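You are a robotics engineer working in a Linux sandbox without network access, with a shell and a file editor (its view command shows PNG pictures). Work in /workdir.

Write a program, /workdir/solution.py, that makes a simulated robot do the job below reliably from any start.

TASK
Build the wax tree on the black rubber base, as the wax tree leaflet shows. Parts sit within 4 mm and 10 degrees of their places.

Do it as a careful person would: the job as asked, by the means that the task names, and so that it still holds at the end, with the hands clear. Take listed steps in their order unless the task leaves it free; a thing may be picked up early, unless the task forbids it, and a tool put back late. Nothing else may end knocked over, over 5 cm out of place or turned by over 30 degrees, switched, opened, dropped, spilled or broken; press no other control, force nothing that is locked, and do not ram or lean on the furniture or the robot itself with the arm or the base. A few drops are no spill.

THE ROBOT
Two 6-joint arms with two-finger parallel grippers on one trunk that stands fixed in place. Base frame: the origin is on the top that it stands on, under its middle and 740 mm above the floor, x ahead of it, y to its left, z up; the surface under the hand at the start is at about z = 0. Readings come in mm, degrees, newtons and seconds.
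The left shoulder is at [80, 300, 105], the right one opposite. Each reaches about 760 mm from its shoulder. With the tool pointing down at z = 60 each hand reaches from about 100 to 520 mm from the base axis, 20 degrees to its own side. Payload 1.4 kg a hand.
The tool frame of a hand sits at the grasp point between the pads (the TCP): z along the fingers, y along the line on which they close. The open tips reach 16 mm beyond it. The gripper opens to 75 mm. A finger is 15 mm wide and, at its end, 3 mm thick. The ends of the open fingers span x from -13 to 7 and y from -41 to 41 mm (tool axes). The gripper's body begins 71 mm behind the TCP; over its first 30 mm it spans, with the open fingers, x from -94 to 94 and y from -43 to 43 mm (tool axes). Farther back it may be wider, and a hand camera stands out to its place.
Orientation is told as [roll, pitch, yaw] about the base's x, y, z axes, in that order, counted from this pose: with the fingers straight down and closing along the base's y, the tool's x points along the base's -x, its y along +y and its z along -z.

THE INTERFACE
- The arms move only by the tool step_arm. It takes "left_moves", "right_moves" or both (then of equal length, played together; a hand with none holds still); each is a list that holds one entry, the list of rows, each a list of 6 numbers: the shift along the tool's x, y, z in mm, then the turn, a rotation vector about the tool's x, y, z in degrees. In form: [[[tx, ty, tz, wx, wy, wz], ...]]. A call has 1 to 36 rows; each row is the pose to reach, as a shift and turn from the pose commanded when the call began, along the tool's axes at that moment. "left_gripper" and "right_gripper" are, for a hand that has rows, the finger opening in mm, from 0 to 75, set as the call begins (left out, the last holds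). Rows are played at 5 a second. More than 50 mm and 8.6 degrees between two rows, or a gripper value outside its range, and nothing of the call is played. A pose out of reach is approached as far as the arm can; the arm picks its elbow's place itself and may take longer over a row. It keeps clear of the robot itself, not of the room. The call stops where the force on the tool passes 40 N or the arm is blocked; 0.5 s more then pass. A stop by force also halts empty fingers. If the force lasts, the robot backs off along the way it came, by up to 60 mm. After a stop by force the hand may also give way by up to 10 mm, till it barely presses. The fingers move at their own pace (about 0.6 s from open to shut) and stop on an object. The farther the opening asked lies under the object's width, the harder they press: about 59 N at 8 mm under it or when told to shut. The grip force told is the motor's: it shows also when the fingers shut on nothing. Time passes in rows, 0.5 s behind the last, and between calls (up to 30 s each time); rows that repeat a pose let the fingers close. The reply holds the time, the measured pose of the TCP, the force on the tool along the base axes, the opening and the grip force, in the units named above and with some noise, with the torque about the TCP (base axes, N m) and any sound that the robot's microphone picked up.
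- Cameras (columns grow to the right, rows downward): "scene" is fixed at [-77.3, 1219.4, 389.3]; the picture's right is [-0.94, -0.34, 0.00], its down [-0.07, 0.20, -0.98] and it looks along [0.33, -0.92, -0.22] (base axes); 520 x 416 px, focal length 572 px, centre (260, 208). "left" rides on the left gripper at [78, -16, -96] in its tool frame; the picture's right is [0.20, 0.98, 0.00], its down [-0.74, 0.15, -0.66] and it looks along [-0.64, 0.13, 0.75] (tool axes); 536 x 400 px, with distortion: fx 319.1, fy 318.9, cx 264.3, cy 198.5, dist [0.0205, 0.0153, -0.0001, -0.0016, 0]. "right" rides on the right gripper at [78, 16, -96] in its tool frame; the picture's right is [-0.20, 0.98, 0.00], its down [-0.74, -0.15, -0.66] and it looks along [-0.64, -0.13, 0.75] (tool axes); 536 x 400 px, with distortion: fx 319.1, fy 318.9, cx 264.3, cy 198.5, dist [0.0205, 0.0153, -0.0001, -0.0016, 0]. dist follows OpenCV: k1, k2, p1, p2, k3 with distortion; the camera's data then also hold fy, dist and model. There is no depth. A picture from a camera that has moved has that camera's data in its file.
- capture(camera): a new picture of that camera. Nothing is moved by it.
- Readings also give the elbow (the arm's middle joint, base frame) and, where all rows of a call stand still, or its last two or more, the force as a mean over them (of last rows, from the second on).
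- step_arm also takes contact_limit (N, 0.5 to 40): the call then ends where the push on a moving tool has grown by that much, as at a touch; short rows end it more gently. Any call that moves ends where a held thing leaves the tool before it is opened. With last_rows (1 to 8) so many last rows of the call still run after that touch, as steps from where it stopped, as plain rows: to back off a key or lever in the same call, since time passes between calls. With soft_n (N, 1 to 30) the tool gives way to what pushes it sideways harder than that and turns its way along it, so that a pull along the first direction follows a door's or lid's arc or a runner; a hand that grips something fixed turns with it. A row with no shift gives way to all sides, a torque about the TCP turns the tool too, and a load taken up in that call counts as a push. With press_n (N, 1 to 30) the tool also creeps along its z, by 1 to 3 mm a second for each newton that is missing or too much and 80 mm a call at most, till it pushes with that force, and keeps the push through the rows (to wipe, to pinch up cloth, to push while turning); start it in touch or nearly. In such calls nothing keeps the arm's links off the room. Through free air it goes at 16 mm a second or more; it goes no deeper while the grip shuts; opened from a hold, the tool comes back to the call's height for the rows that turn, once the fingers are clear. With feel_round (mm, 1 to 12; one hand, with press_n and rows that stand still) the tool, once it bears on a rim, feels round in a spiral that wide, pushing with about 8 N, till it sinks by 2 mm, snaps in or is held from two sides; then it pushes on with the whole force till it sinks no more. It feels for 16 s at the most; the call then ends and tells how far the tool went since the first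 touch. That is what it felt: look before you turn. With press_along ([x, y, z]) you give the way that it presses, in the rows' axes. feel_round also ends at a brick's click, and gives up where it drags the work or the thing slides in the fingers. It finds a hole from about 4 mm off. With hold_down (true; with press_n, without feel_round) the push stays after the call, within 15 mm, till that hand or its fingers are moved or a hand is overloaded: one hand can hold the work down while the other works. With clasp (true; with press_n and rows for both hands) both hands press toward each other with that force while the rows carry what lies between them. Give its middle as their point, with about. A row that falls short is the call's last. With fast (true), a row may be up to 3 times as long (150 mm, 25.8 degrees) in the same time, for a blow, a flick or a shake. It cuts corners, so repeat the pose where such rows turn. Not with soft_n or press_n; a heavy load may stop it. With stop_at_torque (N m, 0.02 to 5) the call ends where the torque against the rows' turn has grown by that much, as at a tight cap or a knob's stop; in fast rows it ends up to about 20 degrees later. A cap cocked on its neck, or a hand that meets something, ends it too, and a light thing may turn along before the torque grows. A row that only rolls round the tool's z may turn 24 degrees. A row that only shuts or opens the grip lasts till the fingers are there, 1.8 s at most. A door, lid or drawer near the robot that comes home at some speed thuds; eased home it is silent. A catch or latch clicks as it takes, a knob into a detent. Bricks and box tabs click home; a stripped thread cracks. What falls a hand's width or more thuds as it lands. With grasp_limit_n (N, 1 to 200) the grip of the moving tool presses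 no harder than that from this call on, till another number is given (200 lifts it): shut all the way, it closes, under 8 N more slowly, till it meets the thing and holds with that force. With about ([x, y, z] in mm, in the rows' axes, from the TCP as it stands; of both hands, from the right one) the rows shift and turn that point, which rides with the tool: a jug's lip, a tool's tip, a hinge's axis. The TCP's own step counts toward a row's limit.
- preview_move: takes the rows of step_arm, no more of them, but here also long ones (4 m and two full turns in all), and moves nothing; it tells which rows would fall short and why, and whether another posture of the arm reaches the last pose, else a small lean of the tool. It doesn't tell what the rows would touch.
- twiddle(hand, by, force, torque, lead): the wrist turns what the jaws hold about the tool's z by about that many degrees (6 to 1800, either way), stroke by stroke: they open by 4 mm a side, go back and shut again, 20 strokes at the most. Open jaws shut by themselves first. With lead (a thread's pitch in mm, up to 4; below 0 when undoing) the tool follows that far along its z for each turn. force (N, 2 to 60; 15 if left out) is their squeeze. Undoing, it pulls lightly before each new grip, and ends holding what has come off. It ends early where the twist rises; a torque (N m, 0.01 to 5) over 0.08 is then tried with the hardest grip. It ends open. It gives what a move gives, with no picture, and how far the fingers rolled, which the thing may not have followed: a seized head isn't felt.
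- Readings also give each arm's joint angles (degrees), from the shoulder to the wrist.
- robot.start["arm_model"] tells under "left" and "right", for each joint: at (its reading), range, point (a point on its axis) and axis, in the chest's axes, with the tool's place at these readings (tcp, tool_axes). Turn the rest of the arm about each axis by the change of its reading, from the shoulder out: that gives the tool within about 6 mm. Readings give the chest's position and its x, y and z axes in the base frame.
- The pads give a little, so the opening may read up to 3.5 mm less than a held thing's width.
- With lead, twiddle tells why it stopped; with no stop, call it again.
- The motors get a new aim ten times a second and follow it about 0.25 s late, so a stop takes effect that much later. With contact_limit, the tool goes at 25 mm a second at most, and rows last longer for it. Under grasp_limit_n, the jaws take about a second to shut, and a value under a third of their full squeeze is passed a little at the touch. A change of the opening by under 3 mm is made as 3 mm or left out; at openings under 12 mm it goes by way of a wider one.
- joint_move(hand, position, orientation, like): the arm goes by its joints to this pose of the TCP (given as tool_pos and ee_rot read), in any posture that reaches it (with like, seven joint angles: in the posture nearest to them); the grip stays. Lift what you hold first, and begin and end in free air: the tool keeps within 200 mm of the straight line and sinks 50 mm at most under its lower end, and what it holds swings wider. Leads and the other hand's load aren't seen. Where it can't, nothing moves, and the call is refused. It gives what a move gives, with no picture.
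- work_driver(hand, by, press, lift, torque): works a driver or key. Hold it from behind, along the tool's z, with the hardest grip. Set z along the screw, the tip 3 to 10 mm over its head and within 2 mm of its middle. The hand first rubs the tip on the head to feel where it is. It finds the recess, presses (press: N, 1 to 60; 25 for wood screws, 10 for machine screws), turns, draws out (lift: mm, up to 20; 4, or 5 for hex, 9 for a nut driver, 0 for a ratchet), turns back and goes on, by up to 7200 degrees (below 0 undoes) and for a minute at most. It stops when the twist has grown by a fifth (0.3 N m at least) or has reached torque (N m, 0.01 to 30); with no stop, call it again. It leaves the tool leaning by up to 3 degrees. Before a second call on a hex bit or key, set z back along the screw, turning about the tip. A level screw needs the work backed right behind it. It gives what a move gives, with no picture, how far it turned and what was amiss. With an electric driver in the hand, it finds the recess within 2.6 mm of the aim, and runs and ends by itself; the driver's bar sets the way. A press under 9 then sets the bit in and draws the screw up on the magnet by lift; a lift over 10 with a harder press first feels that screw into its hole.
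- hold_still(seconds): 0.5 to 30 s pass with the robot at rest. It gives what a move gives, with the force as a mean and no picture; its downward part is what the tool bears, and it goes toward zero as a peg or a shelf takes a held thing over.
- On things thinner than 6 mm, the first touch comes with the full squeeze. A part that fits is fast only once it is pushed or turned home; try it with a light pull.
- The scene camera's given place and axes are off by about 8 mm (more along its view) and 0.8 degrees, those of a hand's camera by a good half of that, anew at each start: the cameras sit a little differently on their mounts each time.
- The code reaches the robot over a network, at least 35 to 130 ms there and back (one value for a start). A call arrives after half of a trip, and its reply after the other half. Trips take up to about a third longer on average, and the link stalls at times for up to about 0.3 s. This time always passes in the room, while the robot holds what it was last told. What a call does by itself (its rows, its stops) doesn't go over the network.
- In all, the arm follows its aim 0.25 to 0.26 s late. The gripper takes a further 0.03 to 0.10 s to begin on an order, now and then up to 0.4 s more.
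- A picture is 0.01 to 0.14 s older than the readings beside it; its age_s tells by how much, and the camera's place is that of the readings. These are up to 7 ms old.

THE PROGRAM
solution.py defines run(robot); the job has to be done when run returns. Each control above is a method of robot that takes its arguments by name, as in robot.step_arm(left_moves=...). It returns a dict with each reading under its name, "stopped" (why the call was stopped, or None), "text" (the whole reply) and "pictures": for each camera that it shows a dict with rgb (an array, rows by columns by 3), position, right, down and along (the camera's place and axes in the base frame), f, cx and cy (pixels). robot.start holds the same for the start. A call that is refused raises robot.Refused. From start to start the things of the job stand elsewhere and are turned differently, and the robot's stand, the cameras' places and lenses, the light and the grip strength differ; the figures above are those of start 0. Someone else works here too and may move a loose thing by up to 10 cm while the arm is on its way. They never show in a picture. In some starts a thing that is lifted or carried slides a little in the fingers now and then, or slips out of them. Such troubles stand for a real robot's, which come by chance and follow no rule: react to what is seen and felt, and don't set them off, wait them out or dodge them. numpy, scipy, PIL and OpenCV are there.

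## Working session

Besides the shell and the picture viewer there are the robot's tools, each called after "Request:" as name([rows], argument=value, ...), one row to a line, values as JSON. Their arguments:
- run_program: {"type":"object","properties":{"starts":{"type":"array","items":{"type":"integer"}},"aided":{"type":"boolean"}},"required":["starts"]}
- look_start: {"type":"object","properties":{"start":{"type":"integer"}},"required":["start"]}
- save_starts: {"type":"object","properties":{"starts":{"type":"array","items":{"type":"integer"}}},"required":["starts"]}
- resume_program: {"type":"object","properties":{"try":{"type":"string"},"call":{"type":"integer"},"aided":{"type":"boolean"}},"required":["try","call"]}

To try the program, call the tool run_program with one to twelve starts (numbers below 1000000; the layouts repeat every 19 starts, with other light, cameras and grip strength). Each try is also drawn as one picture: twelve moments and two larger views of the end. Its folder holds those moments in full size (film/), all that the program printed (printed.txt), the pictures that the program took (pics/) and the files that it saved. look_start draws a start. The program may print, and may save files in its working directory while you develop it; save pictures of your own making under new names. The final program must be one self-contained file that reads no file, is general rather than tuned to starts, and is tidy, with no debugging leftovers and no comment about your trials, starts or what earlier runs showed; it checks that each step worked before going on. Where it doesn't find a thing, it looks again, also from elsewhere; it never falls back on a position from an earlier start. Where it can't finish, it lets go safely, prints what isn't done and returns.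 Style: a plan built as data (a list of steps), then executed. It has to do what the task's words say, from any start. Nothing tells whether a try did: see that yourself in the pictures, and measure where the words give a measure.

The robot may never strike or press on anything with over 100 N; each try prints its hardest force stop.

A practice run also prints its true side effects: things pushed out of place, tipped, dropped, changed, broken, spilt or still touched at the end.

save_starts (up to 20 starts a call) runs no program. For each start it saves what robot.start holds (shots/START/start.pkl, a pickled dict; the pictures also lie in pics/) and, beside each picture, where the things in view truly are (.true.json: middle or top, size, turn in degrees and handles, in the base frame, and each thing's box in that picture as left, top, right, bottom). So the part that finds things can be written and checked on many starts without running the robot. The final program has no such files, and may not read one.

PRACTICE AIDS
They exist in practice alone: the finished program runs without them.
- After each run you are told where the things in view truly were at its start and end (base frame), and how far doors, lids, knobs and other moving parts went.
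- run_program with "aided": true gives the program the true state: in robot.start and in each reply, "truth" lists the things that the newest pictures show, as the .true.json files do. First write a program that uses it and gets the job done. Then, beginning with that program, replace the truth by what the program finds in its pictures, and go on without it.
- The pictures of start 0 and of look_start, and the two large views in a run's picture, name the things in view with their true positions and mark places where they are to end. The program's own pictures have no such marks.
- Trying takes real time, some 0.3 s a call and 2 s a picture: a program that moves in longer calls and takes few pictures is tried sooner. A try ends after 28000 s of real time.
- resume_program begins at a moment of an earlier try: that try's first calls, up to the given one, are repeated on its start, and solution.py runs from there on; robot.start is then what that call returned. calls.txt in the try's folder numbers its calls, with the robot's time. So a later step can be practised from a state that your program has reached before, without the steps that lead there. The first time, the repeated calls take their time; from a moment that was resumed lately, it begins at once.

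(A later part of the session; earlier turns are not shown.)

```bash
cd /workdir/runs/015_start19; sed -n '/CHECKPOINT/,$p' printed.txt | cut -c1-150 | tr -s ' ' | head -150
```

```text
CHECKPOINT 23
COSTS [np.float64(10.2)] 0.2780029773712158
TRANSFER left button(155.1,176.1,-0.0 y-0 l0.1 e2 m0) 19 10.000000000000028
 glide left [-54. -55. 126. 58. -5. 28.] err [-0.31 -0.39 0.12 0.28 -0.42 -0.26] [165. 154. 217.] F [-0.9 0.3 -0.4]
 glide left [-54. -79. 155. 55. -8. 47.] err [ 0.61 -0.4 -0.27 -2.06 0.38 2.03] [161. 178. 108.] F [ 1.9 1.3 -0.1]
26 t45.9 look l ba0.97/35/5
 glide left [-54. -58. 152. 55. -8. 47.] err [-0.74 0.52 0.81 -0.19 1.99 2.08] [155. 187. 61.] F [ 2.7 3. -2.6]
28 t48.2 look l bu1.00/90/1 dr0.98/44/2 ba0.98/52/3 dr1.00/39/2
 glide left [-54. -25. 144. 55. -9. 46.] err [-0.1 0.65 0.39 0.76 0.1 0.19] [151. 185. 31.] F [ 0.4 -0.7 -1.1]
30 t50.7 look l bu0.91/92/1 dr1.00/46/0 ba1.00/32/2
 miss [ 4.76 -6.09 2.35 -0.94 -0.76 0.09]
 nudge [ 0. -1.01 0. -1.36 0. 0.41] got [-0.01 -1.51 0.02 -1.12 -0.1 0.41] F [0.6 0.6 0.7]
32 t52.3 look l bu0.90/94/1 dr0.98/47/0 ba1.00/34/1
 miss [ 0.66 -0.26 -1.19 1.39 0.78 0.44]
 nudge [0. 0.32 0. 0. 0. 1. ] got [-0.07 0.73 0.01 0.05 0.04 0.81] F [ 0.5 -0.7 -0.1]
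34 t53.9 look l bu0.89/94/1 dr0.96/49/0 ba1.00/31/1
 miss [ 0.7 -1.1 0.59 0.76 0.48 1.24]
 nudge [ 0. -0.19 0. -0.21 0. 0. ] got [ 0.02 -1.02 -0.01 -0.15 -0.03 -0.02] F [0.9 0.2 0.2]
36 t55.0 look l bu0.93/95/1 dr0.96/47/1 ba1.00/34/1
 miss [-0.43 0.59 -2.04 1.87 1.19 1.24]
 nudge [0. 0.79 0. 0. 0. 0. ] got [ 0.1 1.11 0.02 0.03 -0. -0.01] F [-0.3 -1.2 -0.3]
38 t56.2 look l bu0.90/96/1 dr0.98/48/1 ba1.00/30/3
 miss [ 0.65 -1.12 1.16 0.79 0.38 1.24]
 nudge [ 0. -0.43 0. -0.13 0. 0. ] got [ 0. -0.9 -0.04 -0.05 0.04 0.03] F [-0.4 -1.1 0.3]
40 t57.3 look l bu0.93/95/1 dr0.98/48/1 ba1.00/33/1
 miss [-0.4 0.47 -1.51 1.74 1.07 1.25]
 nudge [ 0. 0.61 -0. 0. 0. -0.13] got [-0.13 1.2 0.01 -0.01 0.03 -0.03] F [ 0.8 -0.8 -0.4]
42 t58.5 look l bu0.90/96/0 dr0.98/47/1 ba1.00/31/1
 miss [ 0.61 -1.07 1.61 0.65 0.34 1.27]
 nudge [ 0. -0.72 0. 0. 0. -0.17] got [ 0.01 -1.1 0.03 0. 0.01 -0.42] F [-1.1 0.4 0.8]
44 t59.6 look l bu0.91/90/1 dr0.98/48/1 ba1.00/35/1
 miss [-0.05 0.46 -1.32 1.7 0.98 0.83]
 nudge [0. 0.56 0. 0. 0. 0.29] got [-0.03 0.67 -0.04 0.01 0. 0.55] F [ 0. -0.3 -0.5]
46 t60.8 look l bu0.87/93/0 dr1.00/48/1 ba1.00/32/0
 miss [ 0.09 -0.48 0.36 1.1 0.63 1.42]
 grip (0,) 17.5 58.5
48 t62.2 look l bu*0.76/59/0 dr1.00/48/1 ba1.00/32/0
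 glide left [-54. -73. 154. 54. -9. 48.] err [ 0.53 -0.49 -0.31 -1.22 -0.55 1.78] [158. 176. 96.] F [0.6 0.7 1.2]
50 t67.3 look l bu*0.66/61/1 dr1.00/15/1 ba0.96/51/1
in hand [-0.05 -0. 0.37 1.19 0.4 1.37]
CHECKPOINT 50
 glide right [ 0. -28. 110. 84. 0. 0.] err [ 0.12 -0.46 0.21 -0.22 -0.11 0.07] [ 207. -297. 190.] F [ 0.1 -1.3 0.8]
 glide left [-38. 29. 77. 62. -1. 5.] err [-0.04 -0.24 0.56 -0.16 -0.09 0.4 ] [387. 45. 80.] F [-1.6 0.2 -0.2]
53 t75.9 look l ba1.00/110/0 bu*0.93/60/3 cr1.00/39/8 cr1.00/35/1 ri0.92/52/2 cr0.97/37/1 ri0.94/52/2
 in seat [-0.3 3.72 38.59 -2.35 0.17 -0.6 ] sd [1.45 0.33 0.38] base [391.7 39.55 0.02 -0.19 -0.09 -0.01]
 glide right [ 17. -11. 124. 42. 51. -59.] err [-0.19 0.29 -0.06 0.2 -0.53 0.17] [ 310. -118. 123.] F [-0.5 0.3 -0.2]
55 t81.4 look r ba0.85/89/12 bu*0.95/21/1 dr0.58/19/5 dr0.75/20/9
 in seat [-0.4 3.64 38.6 -2.28 0.06 -0.67] sd [1.42 0.26 0.25] base [391.6 39.57 -0.03 -0.33 -0.11 -0.01]
 glide left [-38. 32. 76. 61. -1. 5.] err [-0.2 -0.04 0.52 0.25 0.12 -0.01] [385. 43. 64.] F [-0.4 1.2 -0.3]
57 t83.0 look l ba1.00/128/0 bu*1.00/58/2 cr1.00/37/3 cr0.97/40/0 ri0.98/49/0 cr0.95/22/1 ri0.98/53/1
 in seat [-0.65 3.96 22.83 -0.14 -0.17 -0.13] sd [1.54 0.34 0.27] base [391.42 39.53 -0.04 -0.29 -0.1 -0.01]
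58 t83.0 look r ba0.84/86/5 bu*0.95/21/2 dr0.58/19/4 dr0.68/19/4
 in seat [-0.67 4.14 23.1 -0.14 -0.22 -0.13] sd [1.61 0.31 0.19] base [391.43 39.62 -0.08 -0.34 -0.11 -0. ]
 miss [ 3.92 -1.51 -3.09 -0.12 0.24 0.13]
 nudge [ 0. 0.47 -0. -0.96 0. 1.43] got [-0.12 -0.01 0.03 -0.58 0.07 1.18] F [-0.9 0.6 0.9]
60 t84.9 look l ba1.00/122/1 bu*1.00/60/1 cr1.00/39/3 cr0.97/38/0 ri0.96/46/0 ri0.91/57/2
 in seat [-0.1 1.3 23.15 -0.74 -0.38 -1.27] sd [0.51 0.2 0.23] base [391.35 39.64 -0.08 -0.31 -0.11 -0. ]
61 t84.9 look r ba0.85/86/4 bu*0.95/22/0 dr0.58/19/4 dr0.68/19/4
 in seat [-0.12 1.36 23.23 -0.73 -0.42 -1.27] sd [0.54 0.14 0.16] base [391.33 39.72 -0.11 -0.35 -0.1 0. ]
 miss [ 1.24 -0.59 -3.23 0. 0.85 1.27]
 nudge [ 0. 0.48 -0. -0.41 0. 0.29] got [-0.01 0.3 -0.02 -0.51 -0.02 0.19] F [-0.4 -0.7 -0.6]
63 t86.4 look l ba0.98/123/0 bu*1.00/59/1 cr1.00/34/1 cr0.98/44/1 cr1.00/14/1 ri0.88/52/1 ri0.98/50/0
 in seat [-0.34 -0.8 21.18 -0.93 -0.34 -1.39] sd [0.33 0.21 0.21] base [391.34 39.74 -0.11 -0.33 -0.11 0. ]
64 t86.4 look r ba0.86/86/3 bu*0.95/22/2 dr0.63/19/3 dr0.74/19/4
 in seat [-0.35 -0.71 21.31 -0.94 -0.39 -1.39] sd [0.3 0.18 0.15] base [391.32 39.8 -0.14 -0.37 -0.1 0.01]
 miss [-0.44 0.65 -1.32 0.13 1.02 1.39]
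 nudge [ 0. 0.2 -0. 0.1 0. 0.23] got [-0.05 -0.02 0.01 0.21 0.02 0.12] F [0.3 0.1 0.9]
66 t87.9 look l ba1.00/125/1 bu*1.00/60/1 cr0.95/41/1 cr1.00/40/1 ri0.94/51/2 ri0.91/53/0
 in seat [-0.06 0.14 21.26 -0.77 -0.47 -1.57] sd [0.12 0.17 0.2 ] base [391.31 39.81 -0.14 -0.35 -0.11 0.01]
67 t87.9 look r ba0.87/86/3 bu*0.88/24/1 dr0.63/19/3 dr0.70/20/2
 in seat [-0.06 0.14 21.29 -0.76 -0.49 -1.6 ] sd [0.12 0.13 0.15] base [391.3 39.86 -0.16 -0.38 -0.1 0.01]
 miss [ 0.16 -0.02 -1.29 -0.04 0.92 1.59]
 nudge [0. 0.11 0. 0. 0. 0. ] got [ 0.04 -0.03 0.05 -0.03 0.01 -0.02] F [ 0.8 -0.2 0.2]
69 t89.3 look l ba1.00/125/1 bu*0.98/60/1 cr0.92/39/2 cr1.00/40/0 ri0.91/53/2 ri0.94/51/0
 in seat [-0.03 0.14 21.21 -0.76 -0.48 -1.6 ] sd [0.12 0.16 0.2 ] base [391.28 39.87 -0.16 -0.36 -0.11 0.01]
70 t89.3 look r ba0.85/87/3 bu*0.91/22/1 dr0.63/19/3 dr0.65/20/4
 in seat [-0.03 0.17 21.27 -0.76 -0.5 -1.61] sd [0.12 0.12 0.15] base [391.26 39.9 -0.18 -0.39 -0.1 0.01]
 miss [ 0.17 -0.06 -1.27 -0.06 0.92 1.61]
 nudge [0. 0.1 0. 0. 0. 0. ] got [0. 0. 0. 0. 0. 0.] F [-0.4 -0.7 1.2]
72 t90.8 look l ba1.00/125/1 bu*1.00/60/1 cr0.95/39/2 cr1.00/39/0 ri0.96/54/2 ri0.98/52/0
 in seat [-0.04 0.14 21.19 -0.74 -0.48 -1.61] sd [0.11 0.16 0.19] base [391.25 39.94 -0.18 -0.37 -0.11 0.01]
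73 t90.8 look r ba0.87/85/2 bu*0.91/23/2 dr0.68/19/3 dr0.65/20/3
 in seat [-0.04 0.18 21.28 -0.74 -0.51 -1.62] sd [0.12 0.12 0.14] base [391.25 39.99 -0.19 -0.39 -0.1 0.02]
 miss [ 0.18 -0.06 -1.28 -0.07 0.91 1.61]
 nudge [0. 0.1 0. 0. 0. 0. ] got [ 0.01 -0. 0. 0. 0. 0. ] F [ 1. -0.8 0.1]
75 t92.5 look l ba1.00/125/1 bu*1.00/60/1 cr1.00/37/1 cr1.00/40/0 ri0.90/51/2 ri0.96/51/0
 in seat [-0.02 0.18 21.24 -0.73 -0.48 -1.62] sd [0.12 0.15 0.19] base [391.24 40.02 -0.2 -0.38 -0.11 0.02]
76 t92.5 look r ba0.87/86/2 bu*0.92/24/1 dr0.63/19/2 dr0.58/19/1 dr0.65/20/3
 in seat [-0.02 0.21 21.29 -0.73 -0.5 -1.63] sd [0.13 0.11 0.14] base [391.23 40. -0.21 -0.39 -0.1 0.02]
 miss [ 0.2 -0.09 -1.29 -0.07 0.89 1.63]
 nudge [0. 0.09 0. 0. 0. 0. ] got [ 0.02 0. -0.01 -0.01 0.01 0.01] F [ 1.3 -0.5 0.8]
78 t93.8 look l ba1.00/125/1 bu*1.00/60/1 cr1.00/36/1 cr1.00/40/0 ri0.94/52/1 ri0.94/50/0
 in seat [-0.01 0.18 21.21 -0.71 -0.48 -1.64] sd [0.12 0.15 0.19] base [391.23 40.03 -0.21 -0.38 -0.11 0.02]
79 t93.8 look r ba0.87/85/3 bu*0.96/23/1 dr0.63/19/2 dr0.70/20/2
 in seat [-0.01 0.21 21.27 -0.71 -0.5 -1.66] sd [0.13 0.13 0.15] base [391.22 40.08 -0.23 -0.4 -0.1 0.03]
 miss [ 0.2 -0.1 -1.27 -0.08 0.88 1.65]
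 nudge [ 0. -0. 0. 0. 0. -0.] got [-0.03 0.03 -0.05 0.03 -0.01 -0.01] F [-0.6 0.3 0.2]
81 t95.4 look l ba1.00/124/1 bu*1.00/62/0 cr1.00/36/1 cr1.00/41/0 ri0.92/50/1 ri0.98/54/0
 in seat [-0.03 0.2 21.25 -0.69 -0.48 -1.65] sd [0.12 0.15 0.18] base [391.22 40.1 -0.23 -0.39 -0.1 0.03]
82 t95.4 look r ba0.87/85/2 bu*0.88/24/1 dr0.63/19/2 dr0.58/19/1 dr0.65/20/3
 in seat [-0.03 0.22 21.29 -0.69 -0.5 -1.67] sd [0.13 0.11 0.14] base [391.21 40.1 -0.24 -0.41 -0.1 0.04]
 miss [ 0.21 -0.09 -1.29 -0.09 0.85 1.66]
 nudge [0. 0.09 0. 0. 0. 0. ] got [-0.01 0.3 0.01 0. -0.02 0. ] F [ 0.4 -0.1 0.5]
84 t96.8 look l ba0.99/126/1 bu*1.00/62/0 cr0.94/35/1 cr0.98/45/0 ri0.90/50/1 ri1.00/52/1
 in seat [ 0.06 0.57 19.14 -0.4 -0.51 -1.68] sd [0.24 0.15 0.18] base [391.2 40.11 -0.25 -0.4 -0.1 0.04]
85 t96.8 look r ba0.86/85/2 bu*0.94/18/2 dr0.63/19/2 dr0.58/19/1 dr0.65/20/3
 in seat [ 0.07 0.59 19.18 -0.4 -0.53 -1.7 ] sd [0.25 0.14 0.17] base [391.2 40.11 -0.26 -0.41 -0.1 0.04]
 miss [ 0.48 -0.34 0.82 -0.26 0.63 1.7 ]
 nudge [ 0. -0.2 0. 0. 0. 0. ] got [-0. -0.01 -0. 0.01 0. -0. ] F [ 0.2 0.1 -0.3]
87 t98.2 look l ba0.99/127/1 bu*0.98/61/1 cr0.97/36/0 cr0.96/45/1 ri0.92/51/1 ri0.96/54/0
 in seat [ 0.07 0.59 19.17 -0.41 -0.52 -1.7 ] sd [0.25 0.15 0.18] base [391.19 40.11 -0.26 -0.4 -0.1 0.04]
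88 t98.2 look r ba0.88/85/2 bu*1.00/19/1 dr0.63/19/2 dr0.58/19/1 dr0.70/20/1
 in seat [ 0.07 0.63 19.24 -0.41 -0.53 -1.72] sd [0.26 0.13 0.16] base [391.18 40.11 -0.27 -0.41 -0.1 0.05]
 miss [ 0.51 -0.36 0.77 -0.26 0.63 1.71]
 nudge [ 0. -0.1 0. -0.1 0. 0. ] got [-0.04 -0. 0. -0.2 0.01 0.03] F [-0.8 -0.6 -0.6]
90 t99.6 look l ba1.00/124/1 bu*1.00/62/0 cr0.94/36/0 cr0.95/42/1 ri0.88/50/1 ri0.92/49/0
 in seat [-0.07 -0.36 19.23 -0.6 -0.49 -1.72] sd [0.17 0.15 0.18] base [391.18 40.11 -0.28 -0.41 -0.1 0.05]
91 t99.6 look r ba0.87/85/2 bu*0.89/18/0 dr0.63/19/2 dr0.65/20/2
 in seat [-0.08 -0.33 19.26 -0.6 -0.5 -1.74] sd [0.16 0.12 0.15] base [391.17 40.13 -0.29 -0.42 -0.09 0.05]
 miss [-0.24 0.24 0.73 -0.14 0.78 1.74]
CHECKPOINT 91
 nudge [ 0. 1.05 -0.28 0. 0. 0. ] got [ 0.01 0.61 -0.2 0.09 -0. 0. ] F [0.7 0.3 0.4]
93 t101.4 look l ba0.99/132/0 bu*0.96/46/1 cr0.96/28/0 cr0.98/44/1 ri0.95/44/1 ri1.00/44/1
 in seat [ 0.02 -0.37 16.03 -0.74 -0.37 -1.75] sd [0.21 0.37 0.3 ] base [391.17 40.14 -0.29 -0.3 -0.09 0.05]
94 t101.4 look r ba0.92/85/4 bu*0.71/17/1 dr0.63/19/2 dr0.65/20/4
 in seat [-0.04 -0.43 16.04 -0.74 -0.52 -1.73] sd [0.23 0.33 0.29] base [391.08 40.08 -0.35 -0.49 -0.07 0.06]
 nudge [ 0. 1.06 -0.29 0. 0. 0. ] got [ 0.03 0.02 0.01 -0.01 0.01 -0.02] F [-1.4 0.8 -0.1]
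96 t103.3 look l ba0.99/130/0 bu*0.94/47/0 cr1.00/28/0 cr1.00/45/1 ri0.91/45/0 ri0.93/44/1
 in seat [ 0.03 -0.44 16.03 -1.15 -0.41 -1.73] sd [0.24 0.4 0.34] base [391.1 40.17 -0.34 -0.33 -0.07 0.06]
97 t103.3 look r ba0.89/85/3 bu*0.71/17/1 dr0.63/19/2 dr0.65/20/3
 in seat [-0.04 -0.46 16.08 -1.13 -0.57 -1.72] sd [0.24 0.35 0.32] base [391.06 40.11 -0.41 -0.53 -0.08 0.06]
 nudge [ 0. 1.06 -0.29 0. 0. 0. ] got [-0.02 0.2 -0.3 0.3 0. -0.01] F [-0.2 1.1 0.2]
99 t105.2 look l ba1.00/133/1 bu*0.98/43/0 cr1.00/30/1 cr0.95/42/1 ri0.96/46/1 ri0.93/45/2
 in seat [ 0.08 -0.24 15.99 -0.95 -0.5 -1.73] sd [0.19 0.4 0.36] base [391.09 40.13 -0.4 -0.33 -0.06 0.06]
100 t105.2 look r ba0.94/85/3 bu*0.59/17/0 dr0.63/19/2 dr0.65/20/3
 in seat [ 0.02 -0.35 15.95 -0.87 -0.65 -1.71] sd [0.21 0.34 0.34] base [391.04 40.14 -0.43 -0.53 -0.07 0.07]
 nudge [ 0. 1.06 -0.29 0. 0. 0. ] got [-0. 0.05 -0.06 0.08 0. 0. ] F [-0.7 1. 0.1]
102 t107.1 look l ba1.00/132/1 bu*1.00/44/0 cr1.00/27/0 cr0.89/44/1 ri0.98/43/1 ri1.00/44/1
 in seat [ 0.08 -0.31 16.02 -1.23 -0.55 -1.71] sd [0.21 0.41 0.37] base [391.08 40.18 -0.42 -0.37 -0.08 0.07]
103 t107.1 look r ba0.92/85/4 bu*0.59/17/1 dr0.63/19/2 dr0.65/20/2
 in seat [ 0.01 -0.35 16.07 -1.24 -0.72 -1.71] sd [0.21 0.35 0.35] base [391.03 40.14 -0.48 -0.58 -0.07 0.08]
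 nudge [ 0. 1.06 -0.3 0. 0. 0. ] got [ 0. 0.03 -0.04 0.04 0. 0. ] F [-0.1 1. 0.2]
105 t109.0 look l ba1.00/132/1 bu*0.98/42/0 cr1.00/27/0 cr0.98/44/1 ri0.95/44/1 ri0.98/44/1
 in seat [ 0.12 -0.18 16.03 -1.32 -0.56 -1.73] sd [0.18 0.41 0.38] base [391.08 40.18 -0.46 -0.36 -0.06 0.08]
106 t109.0 look r ba0.91/85/4 bu*0.71/17/0 dr0.63/19/1 dr0.65/20/2
 in seat [ 0.04 -0.25 16.02 -1.24 -0.72 -1.73] sd [0.18 0.35 0.35] base [391.02 40.16 -0.51 -0.57 -0.06 0.08]
 nudge [ 0. 1.06 -0.3 0. 0. 0. ] got [ 0.05 0.26 -0.23 0.19 -0.01 0.02] F [-0.6 1.1 0. ]
108 t110.9 look l ba1.00/137/1 bu*0.95/44/0 cr1.00/31/1 cr1.00/42/1 ri0.92/50/2 ri0.98/41/0
 in seat [ 0.16 0.02 15.13 -1.1 -0.7 -1.76] sd [0.17 0.4 0.37] base [391.12 40.23 -0.5 -0.4 -0.03 0.08]
109 t110.9 look r ba0.95/85/4 bu*0.56/16/1 dr0.63/19/1 dr0.65/20/2
```

View /workdir/runs/015_start19/film.png

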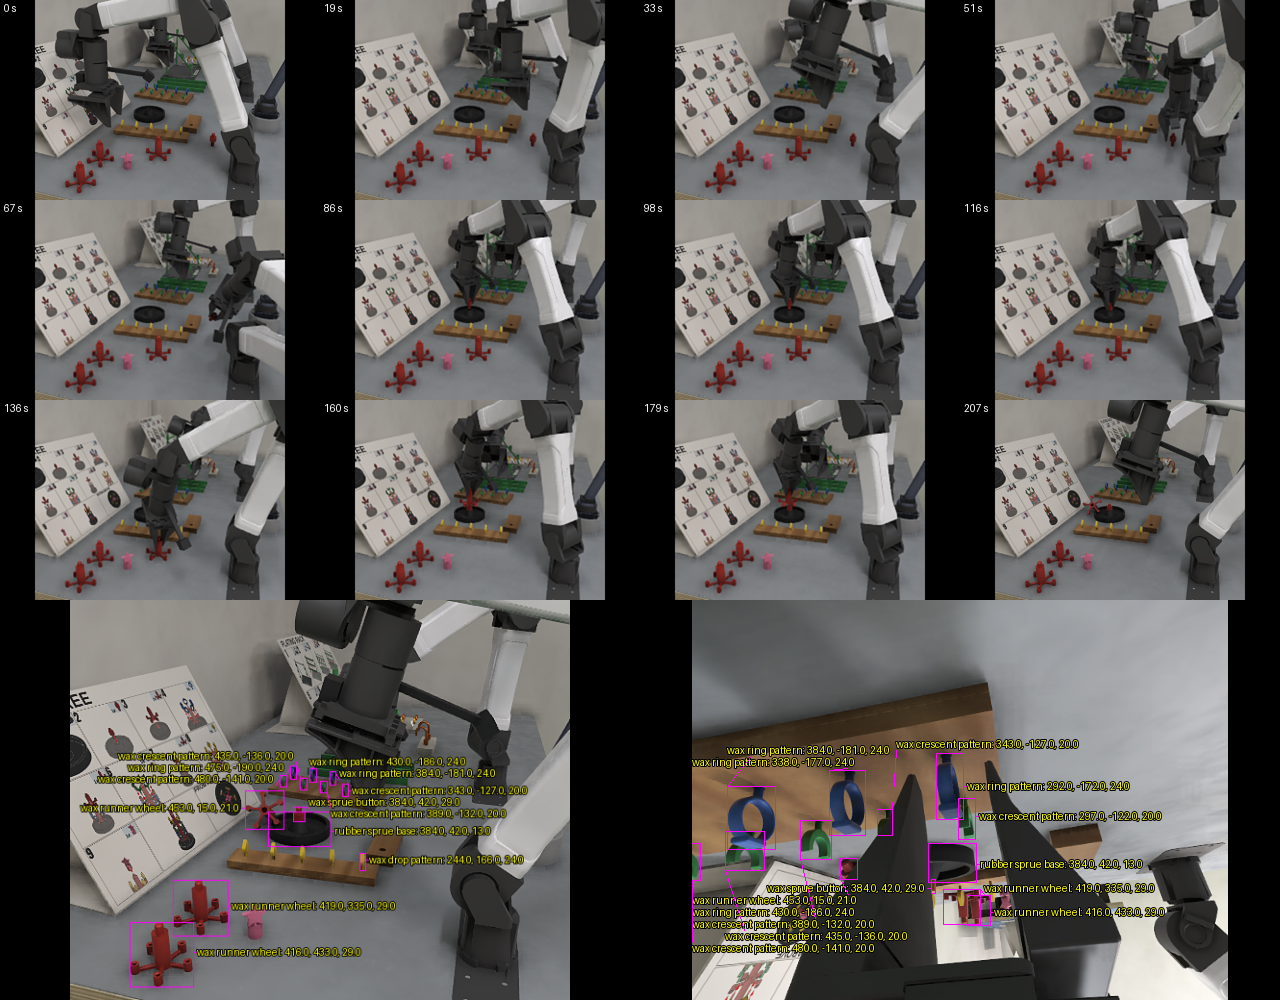

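```bash
cd /workdir && wc -l src/*.py dev/*.py solution.py && cat src/a_geometry.py src/b_shapes.py src/c_kinematics.py
```

```text
    99 src/a_geometry.py
   157 src/b_shapes.py
    99 src/c_kinematics.py
   125 src/d_belief.py
   174 src/e_picture.py
   126 src/f_arm.py
   205 src/g_world.py
   190 src/h_pilot.py
    85 src/i_skills.py
     7 dev/ed.py
     6 dev/t.py
    24 dev/t1.py
    76 dev/util.py
  1276 dev/wax.py
    49 solution.py
  2698 total
"""Builds the wax tree on the rubber base.

The arms are soft and their readings are off by degrees, so all is done by eye: the outlines of the parts are fitted in
the hand cameras' pictures, one Kalman filter holds the parts' poses and the arms' errors, and a hand is nudged until the
part that it holds is seen to be in place. Lengths are in mm, angles in degrees.
"""
import itertools
from collections import namedtuple

import cv2
import numpy as np
from scipy.linalg import block_diag
from scipy.spatial import ConvexHull
from scipy.spatial.transform import Rotation


class Trouble(Exception):
    """A step did not work out."""


# ---------------------------------------------------------------- geometry

X, Y, Z = np.eye(3)
RAD = np.pi / 180
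norm, inv = np.linalg.norm, np.linalg.inv


def unit(v):
    return v / np.maximum(norm(v, axis=-1, keepdims=True), 1e-9)


def wrap(angle, period=360):
    return (angle + period / 2) % period - period / 2


def heading(v):
    return np.arctan2(v[..., 1], v[..., 0]) / RAD


def shift(v):
    T = np.eye(4)
    T[:3, 3] = v
    return T


def turn(v):
    T = np.eye(4)
    T[:3, :3] = cv2.Rodrigues(np.asarray(v, float) * RAD)[0]
    return T


def motion(six):
    """The pose for a shift and a rotation vector."""
    T = turn(six[3:])
    T[:3, 3] = six[:3]
    return T


def six_of(T):
    return np.concatenate([T[..., :3, 3], Rotation.from_matrix(T[..., :3, :3]).as_rotvec() / RAD], axis=-1)


def carry(T, points):
    """Points moved by a pose, or by each pose of a stack."""
    if T.ndim == 2:
        return points @ T[:3, :3].T + T[:3, 3]
    return points @ T[:, :3, :3].transpose(0, 2, 1) + T[:, None, :3, 3]


def adjoint(T):
    """Takes a small motion told in the frame T into the frame that T is told in."""
    R, (x, y, z) = T[:3, :3], T[:3, 3]
    A = np.zeros((6, 6))
    A[:3, :3] = A[3:, 3:] = R
    A[:3, 3:] = np.array([[0, -z, y], [z, 0, -x], [-y, x, 0]]) @ R * RAD
    return A


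def lean(T):
    """Angle between a pose's z and the z of its frame."""
    return np.arccos(np.clip(T[..., 2, 2], -1, 1)) / RAD


def variance(sigmas):
    return np.diag(np.square(sigmas, dtype=float))


def shift_variance(way):
    return np.pad(np.outer(way, way), (0, 3))


def level_variance(T, sigmas):
    """The covariance in the axes of T for deviations that are told along the table's axes."""
    back = block_diag(T[:3, :3].T, T[:3, :3].T)
    return back @ variance(sigmas) @ back.T


def grid(*axes):
    return np.array(list(itertools.product(*axes)), float)
# ---------------------------------------------------------------- solids

class Shape:
    """A solid made of convex pieces, each given by its corners."""

    def __init__(self, pieces):
        self.points = np.vstack(pieces)
        bounds = np.cumsum([0] + [len(piece) for piece in pieces])
        self.pieces = [slice(a, b) for a, b in zip(bounds, bounds[1:])]
        planes, ends, sides = [], [], []
        for piece in self.pieces:
            hull = ConvexHull(self.points[piece])
            normals = hull.equations[:, :3]
            face, other = np.repeat(np.arange(len(normals)), 3), hull.neighbors.ravel()
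            crease = (face < other) & ((normals[face] * normals[other]).sum(1) < 1 - 1e-7)
            ends.append(hull.simplices[:, [[1, 2], [0, 2], [0, 1]]].reshape(-1, 2)[crease] + piece.start)
            sides.append(np.stack([normals[face[crease]], normals[other[crease]]], 1))
            planes.append(np.unique(hull.equations.round(5), axis=0))
        self.ends, self.sides = np.vstack(ends), np.vstack(sides)
        self.planes = np.vstack(planes).astype(np.float32)
        self.first_planes = np.cumsum([0] + [len(p) for p in planes[:-1]])
        self.middle = (self.points.min(0) + self.points.max(0)) / 2
        self.radius = norm(self.points - self.middle, axis=1).max()

    def hit(self, eye, rays):
        """How far each ray goes from the eye till it meets the solid."""
        reach = np.full(len(rays), np.inf)
        to = self.middle - eye
        near = to @ to - (rays @ to) ** 2 < self.radius ** 2
        if near.any():
            rate = self.planes[:, :3] @ rays[near].T.astype(np.float32)
            rate[rate == 0] = 1e-9
            t = -(self.planes @ np.r_[eye, 1]).astype(np.float32)[:, None] / rate
            enter = np.maximum.reduceat(np.where(rate < 0, t, 0), self.first_planes)
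            leave = np.minimum.reduceat(np.where(rate > 0, t, np.inf), self.first_planes)
            reach[near] = np.where(enter < leave, enter, np.inf).min(0)
        return reach

    def outline(self, eye, step):
        """Points on the pieces' outlines, `step` radians apart as the eye sees them, and their outward normals."""
        a, b = self.points[self.ends[:, 0]], self.points[self.ends[:, 1]]
        on = (self.sides * (a - eye)[:, None]).sum(2).prod(1) < 0
        a, b = a[on], b[on]
        across = np.cross(unit(a - eye), unit(b - eye))
        outward = unit(across) * np.sign((across * self.sides[on].sum(1)).sum(1))[:, None]
        length = norm(across, axis=1)
        total = np.cumsum(length)
        at = np.arange(step / 2, length.sum() - 1e-9, step)
        i = np.searchsorted(total, at)
        share = ((total[i] - at) / length[i])[:, None]
        return a[i] * share + b[i] * (1 - share), outward[i]

    def distance(self, points):
        """A lower bound of each point's distance from the solid."""
        beyond = self.planes[:, :3] @ points.T.astype(np.float32) + self.planes[:, 3:]
        return np.min([piece.max(0) for piece in np.split(beyond, self.first_planes[1:])], axis=0)


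def lathe(profile, sides=20):
    angles = np.arange(sides) * 2 * np.pi / sides
    widen = 1 + (np.pi / sides) ** 2 / 6
    return np.array([[widen * r * np.cos(a), widen * r * np.sin(a), z] for r, z in profile for a in angles])


def slab(polygon, half):
    return np.array([[x, y, z] for x, z in polygon for y in (-half, half)])


def bevelled(outer, inner, half, bevel):
    return np.vstack([slab(outer, half - bevel), slab(inner, half)])


def arc(radius, height, angles):
    return np.c_[radius * np.sin(np.radians(angles)), height - radius * np.cos(np.radians(angles))]


def band(outer, inner, half, bevel):
    inset = unit(outer - inner) * bevel
    pairs = [slice(i, i + 2) for i in range(len(outer) - 1)]
    return [bevelled(np.r_[outer[p], inner[p]], np.r_[(outer - inset)[p], (inner + inset)[p]], half, bevel) for p in pairs]


# ---------------------------------------------------------------- the kit
# A part's frame has its origin at the part's lower end and its z upward along the tree; flat parts lie in its x-z plane.

Kind = namedtuple('Kind', 'colour shape balls period foot lying grips depth')
Grip = namedtuple('Grip', 'height width headings cost')
Kind.__doc__ = """balls: spheres that wrap it; period: the turn after which it looks the same (0: round); foot: its height
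where it is kept; lying: its tilts and rolls when it has fallen over; depth: how far it slides into or onto its seat."""

SPOKES = [turn(72 * k * Z) for k in range(5)]
CUP_CIRCLE = 31
ALL_ROUND = range(0, 360, 12)


def peg(top):
    return lathe([(5, top - 12), (5, top - 1.5), (3.7, top)])


def stem(top):
    return lathe([(1.5, 0), (2.05, 0.7), (2.05, top)], 12)


def wheel_pieces():
    cup = lathe([(5, 0), (5, 12.4)], 16) + CUP_CIRCLE * Y
    spoke = carry(turn(-90 * X), lathe([(2.75, 7), (2.75, 28)], 12)) + 3 * Z
    return [lathe([(9.5, 0), (9.5, 46)], 28), peg(57)] + [carry(T, piece) for T in SPOKES for piece in (cup, spoke)]


def ring_pieces():
    angles = np.linspace(0, 360, 21)
    head = bevelled(grid((-5.56, 5.56), (34.94, 37.56)), grid((-5.15, 5.15), (35.35, 37.15)), 4.18, 0.41)
    return [stem(15.8), head] + band(arc(11.05, 25.84, angles), arc(8.73, 25.84, angles), 3.02, 0.69)


def crescent_pieces():
    span = np.linspace(-1, 1, 13)
    return [stem(15.7)] + band(arc(11.51, 26.2, 110.9 * span), arc(7.49, 27.56, 102.5 * span), 2.91, 0.31)


def drop_pieces():
    side = [(6.79, 18.4), (8.6, 24.52), (7.15, 27.83)]
    polygon = np.array([(0, 14.17), (0, 37.74)] + side + [(-x, z) for x, z in side])
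    return [stem(16.2), bevelled(polygon, polygon - 0.5 * unit(polygon - [0, 24]), 2.93, 0.5)]


def star_pieces():
    rays = [slab(np.r_[arc(16.6, 30.1, [a]), arc(7.5, 30.1, [a - 36, a + 36, a + 180])], 2.9) for a in range(180, 540, 72)]
    return [lathe([(9.5, 0), (9.5, 15.2)], 28), lathe([(4, 14), (4, 30)], 12)] + rays


def mirrored(balls):
    return np.array([(side * x, 0, z, radius) for x, z, radius in balls for side in ((-1, 1) if x else (0,))], float)


def pattern(colour, pieces, balls, face_height, widest_height, width):
    grips = [Grip(face_height, 6, (0, 180), 0), Grip(widest_height, width, (90, 270), 8)]
    return Kind(colour, Shape(pieces), mirrored(balls + [(0, 3, 3), (0, 10, 4)]), 180, 5, [(90, 0)], grips, 9)


KINDS = {
    'base': Kind('black', Shape([lathe([(55.2, 0), (55.2, 18)], 64), lathe([(14, 17), (9, 26)])]),
                 np.array([(0, 0, 15, 12)] + [(x, y, 7, 13) for x, y in arc(45, 0, range(0, 360, 24))]), 0, 0, [], [], 0),
    'button': Kind('red', Shape([lathe([(3.8, 0), (4.95, 1.4), (4.95, 19)]), lathe([(9.5, 18), (9.5, 30)], 28), peg(41)]),
                   mirrored([(0, 6, 6.5), (0, 24, 11), (0, 36, 6)]), 0, 0, [(90, 0)],
                   [Grip(25, 19, ALL_ROUND, 0)], 18),
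    'wheel': Kind('red', Shape(wheel_pieces()),
                  np.array([(0, 0, z, 10.5) for z in (9, 19, 29, 40)] + [(0, 0, 52, 6)]
                           + [(*carry(T, CUP_CIRCLE * Y + 6 * Z), 7.5) for T in SPOKES]), 72, 0, [(120, 0)],
                  [Grip(34, 19, ALL_ROUND, 0)], 11),
    'star': Kind('pink', Shape(star_pieces()), mirrored([(0, 8, 11), (6, 22, 7), (9, 33, 7), (0, 41, 6)]), 180, 0,
                 [(90, 0), (97, 35), (97, -35)], [Grip(29, 7, (0, 180), 0), Grip(9, 19, (90, 270), 12)], 11),
    'ring': pattern('blue', ring_pieces(), [(5.5, 21, 6), (5.5, 32, 6)], 28, 25.8, 22),
    'crescent': pattern('green', crescent_pieces(), [(8, 26, 5), (4, 19, 5)], 21.5, 26, 23),
    'drop': pattern('yellow', drop_pieces(), [(4, 23, 5.5), (0, 32, 5.5)], 25, 24.5, 17),
}
BOARD = Shape([grid((-15, 15), (-15, 15), (0, 15.5))])  # the bit of its board round a pattern's stem
# ---------------------------------------------------------------- the arms' build
# Joints, from the foot out: swing, shoulder, elbow, wrist pitch, wrist side, roll.

FEET = {'left': (60, 300, 0), 'right': (60, -300, 0)}
LOWEST, HIGHEST = np.array([-145, -85, 8, -88, -88, -118]), np.array([145, 115, 173, 88, 88, 118])
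FRICTION = np.array([0.45, 1.1, 1.0, 0.85, 0.68, 0.78])  # degrees by which a moving joint trails its aim
STIFFNESS = np.array([80, 80, 80, 10, 10, 10]) * RAD  # N m for a degree
FINGERS_DOWN = np.diag([-1.0, 1, -1, 1])
PINCH = np.array([-1, 0, 9])  # the point between the pads that holds a part


def finger(side):
    """A finger with its pad at y = 0, from sections of (front z, back x, back z, inner and outer y at front and back)."""
    sections = [(14.79, -5.99, 14.79, -0.36, 2.92, -0.36, 3.07), (-11.83, -30.14, -11.83, 0.91, 7.63, 0.91, 7.36),
                (-52.33, -82.61, -69.66, 2.84, 24.46, 3.67, 32.03), (-55, -80, -60, 2.97, 25.4, 3.2, 12)]
    corners = [[(6.4, a, z), (6.4, b, z), (x, c, back), (x, d, back)] for z, x, back, a, b, c, d in sections]
    return Shape([np.array(a + b) * [1, side, 1] for a, b in zip(corners, corners[1:])])


FINGERS = {side: finger(side) for side in (-1, 1)}
PALM = Shape([grid((-94, 9), (-56, 56), (-58, -100))])
HAND = Shape([PALM.points, grid((60, 104), (-30, 30), (-84, -122)), grid((-120, 0), (-40, 40), (-100, -200))])
SELF_BALLS = np.array([(x, side * y, z, r) for side in (-1, 1)  # the robot keeps these off the axes of its own links
                       for x, y, z, r in [(84, 14, -115, 53), (-14, 45, -77, 62), (-4, 44, -6, 46)]])


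def forward(joints):
    """The tool's pose in the frame of the foot, and the places of shoulder, elbow and the two wrist joints."""
    swing, shoulder, elbow, pitch, side, roll = np.moveaxis(np.radians(joints), -1, 0)[..., None]
    out, across = np.cos(swing) * X + np.sin(swing) * Y, np.cos(swing) * Y - np.sin(swing) * X

    def way(angle):
        return np.sin(angle) * out + np.cos(angle) * Z

    wrist, level = way(shoulder + elbow + pitch), way(shoulder + elbow + pitch + np.pi / 2)
    links = [105.05 * Z + 20 * out, 264 * way(shoulder), 252.24 * way(shoulder + elbow - 13.76 * RAD), 74 * wrist]
    knots = np.cumsum(np.stack(links, -2), -2)
    z, sideways = np.cos(side) * wrist + np.sin(side) * across, np.cos(side) * across - np.sin(side) * wrist
    x, y = np.cos(roll) * level + np.sin(roll) * sideways, np.cos(roll) * sideways - np.sin(roll) * level
    T = np.zeros(x.shape[:-1] + (4, 4))
    T[..., :3, :] = np.stack([x, y, z, knots[..., 3, :] + 44 * x + 166.3 * z], -1)
    T[..., 3, 3] = 1
    return T, knots


def inverse(T):
    """The joints for tool poses in the frame of the foot; for a pose too far away the elbow is outside its range."""
    x, z = T[..., :3, 0], T[..., :3, 2]
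    centre = T[..., :3, 3] - 44 * x - 166.3 * z - 105.05 * Z
    out = unit(centre * [1, 1, 0])
    across = np.cross(Z, out)
    slope = np.arctan2((z * out).sum(-1), z[..., 2]) % (2 * np.pi)
    level = np.cos(slope)[..., None] * out - np.sin(slope)[..., None] * Z
    roll = np.arctan2((x * np.cross(z, level)).sum(-1), (x * level).sum(-1))
    far, high = (centre * out).sum(-1) - 74 * np.sin(slope) - 20, centre[..., 2] - 74 * np.cos(slope)
    cosine = (far ** 2 + high ** 2 - 264 ** 2 - 252.24 ** 2) / (2 * 264 * 252.24)
    bend = np.arccos(np.clip(cosine, -1, 1))
    shoulder = np.arctan2(far, high) - np.arctan2(252.24 * np.sin(bend), 264 + 252.24 * cosine)
    elbow = np.where(cosine < 0.97, bend + 13.76 * RAD, 0)
    side = np.arcsin(np.clip((z * across).sum(-1), -1, 1))
    return np.stack([heading(out) * RAD, shoulder, elbow, slope - shoulder - elbow, side, roll], -1) / RAD


def leeway(joints):
    """About how many degrees are left till a joint's range ends or the hand meets its own arm."""
    T, knots = forward(joints)
    balls = np.einsum('...ij,kj->...ki', T[..., :3, :3], SELF_BALLS[:, :3]) + T[..., None, :3, 3] - knots[..., :1, :]
    left = np.minimum(joints - LOWEST, HIGHEST - joints).min(-1)
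    for link, girth in (knots[..., 1:2, :] - knots[..., :1, :], 0), (-knots[..., :1, :], 11):
        along = np.clip((balls * link).sum(-1) / (link * link).sum(-1), 0, 1)[..., None]
        left = np.minimum(left, (norm(balls - along * link, axis=-1) - SELF_BALLS[:, 3] - girth).min(-1) / 3)
    return left


def jacobian(joints):
    """The tool's motion in its own axes for a degree of each joint."""
    T = forward(joints + 0.01 * np.eye(7, 6, -1))[0]
    return six_of(inv(T[0]) @ T[1:]).T / 0.01


def weight_torque(joints):
    T, knots = forward(joints + 0.01 * np.eye(7, 6, -1))
    energy = 9.81e-3 * (knots[..., 2] @ [0.7, 1.2, 0.725, 0.625] + 0.75 * T[:, 2] @ [-40, 0, -95, 1])
    return (energy[1:] - energy[0]) / (0.01 * RAD)


def raised(joints, height, point=PINCH):
    """The joints after shoulder and elbow alone have lifted a point of the tool straight up."""
    joints = np.array(joints)
    goal = carry(forward(joints)[0], point) + height * Z
    for _ in range(4):
        here, *moved = carry(forward(joints + 0.01 * np.eye(3, 6) * [0, 1, 1, 0, 0, 0])[0], point[None])[:, 0]
        joints[1:3] += np.linalg.lstsq((moved - here).T / 0.01, goal - here, rcond=0.03)[0]
    return joints


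def grasp_pose(height, yaw, tilt):
    """The tool's pose when it pinches an upright axis at a height; a positive tilt lowers the camera."""
    return shift(height * Z) @ turn(yaw * Z) @ turn(-tilt * Y) @ FINGERS_DOWN @ shift(-PINCH)
```

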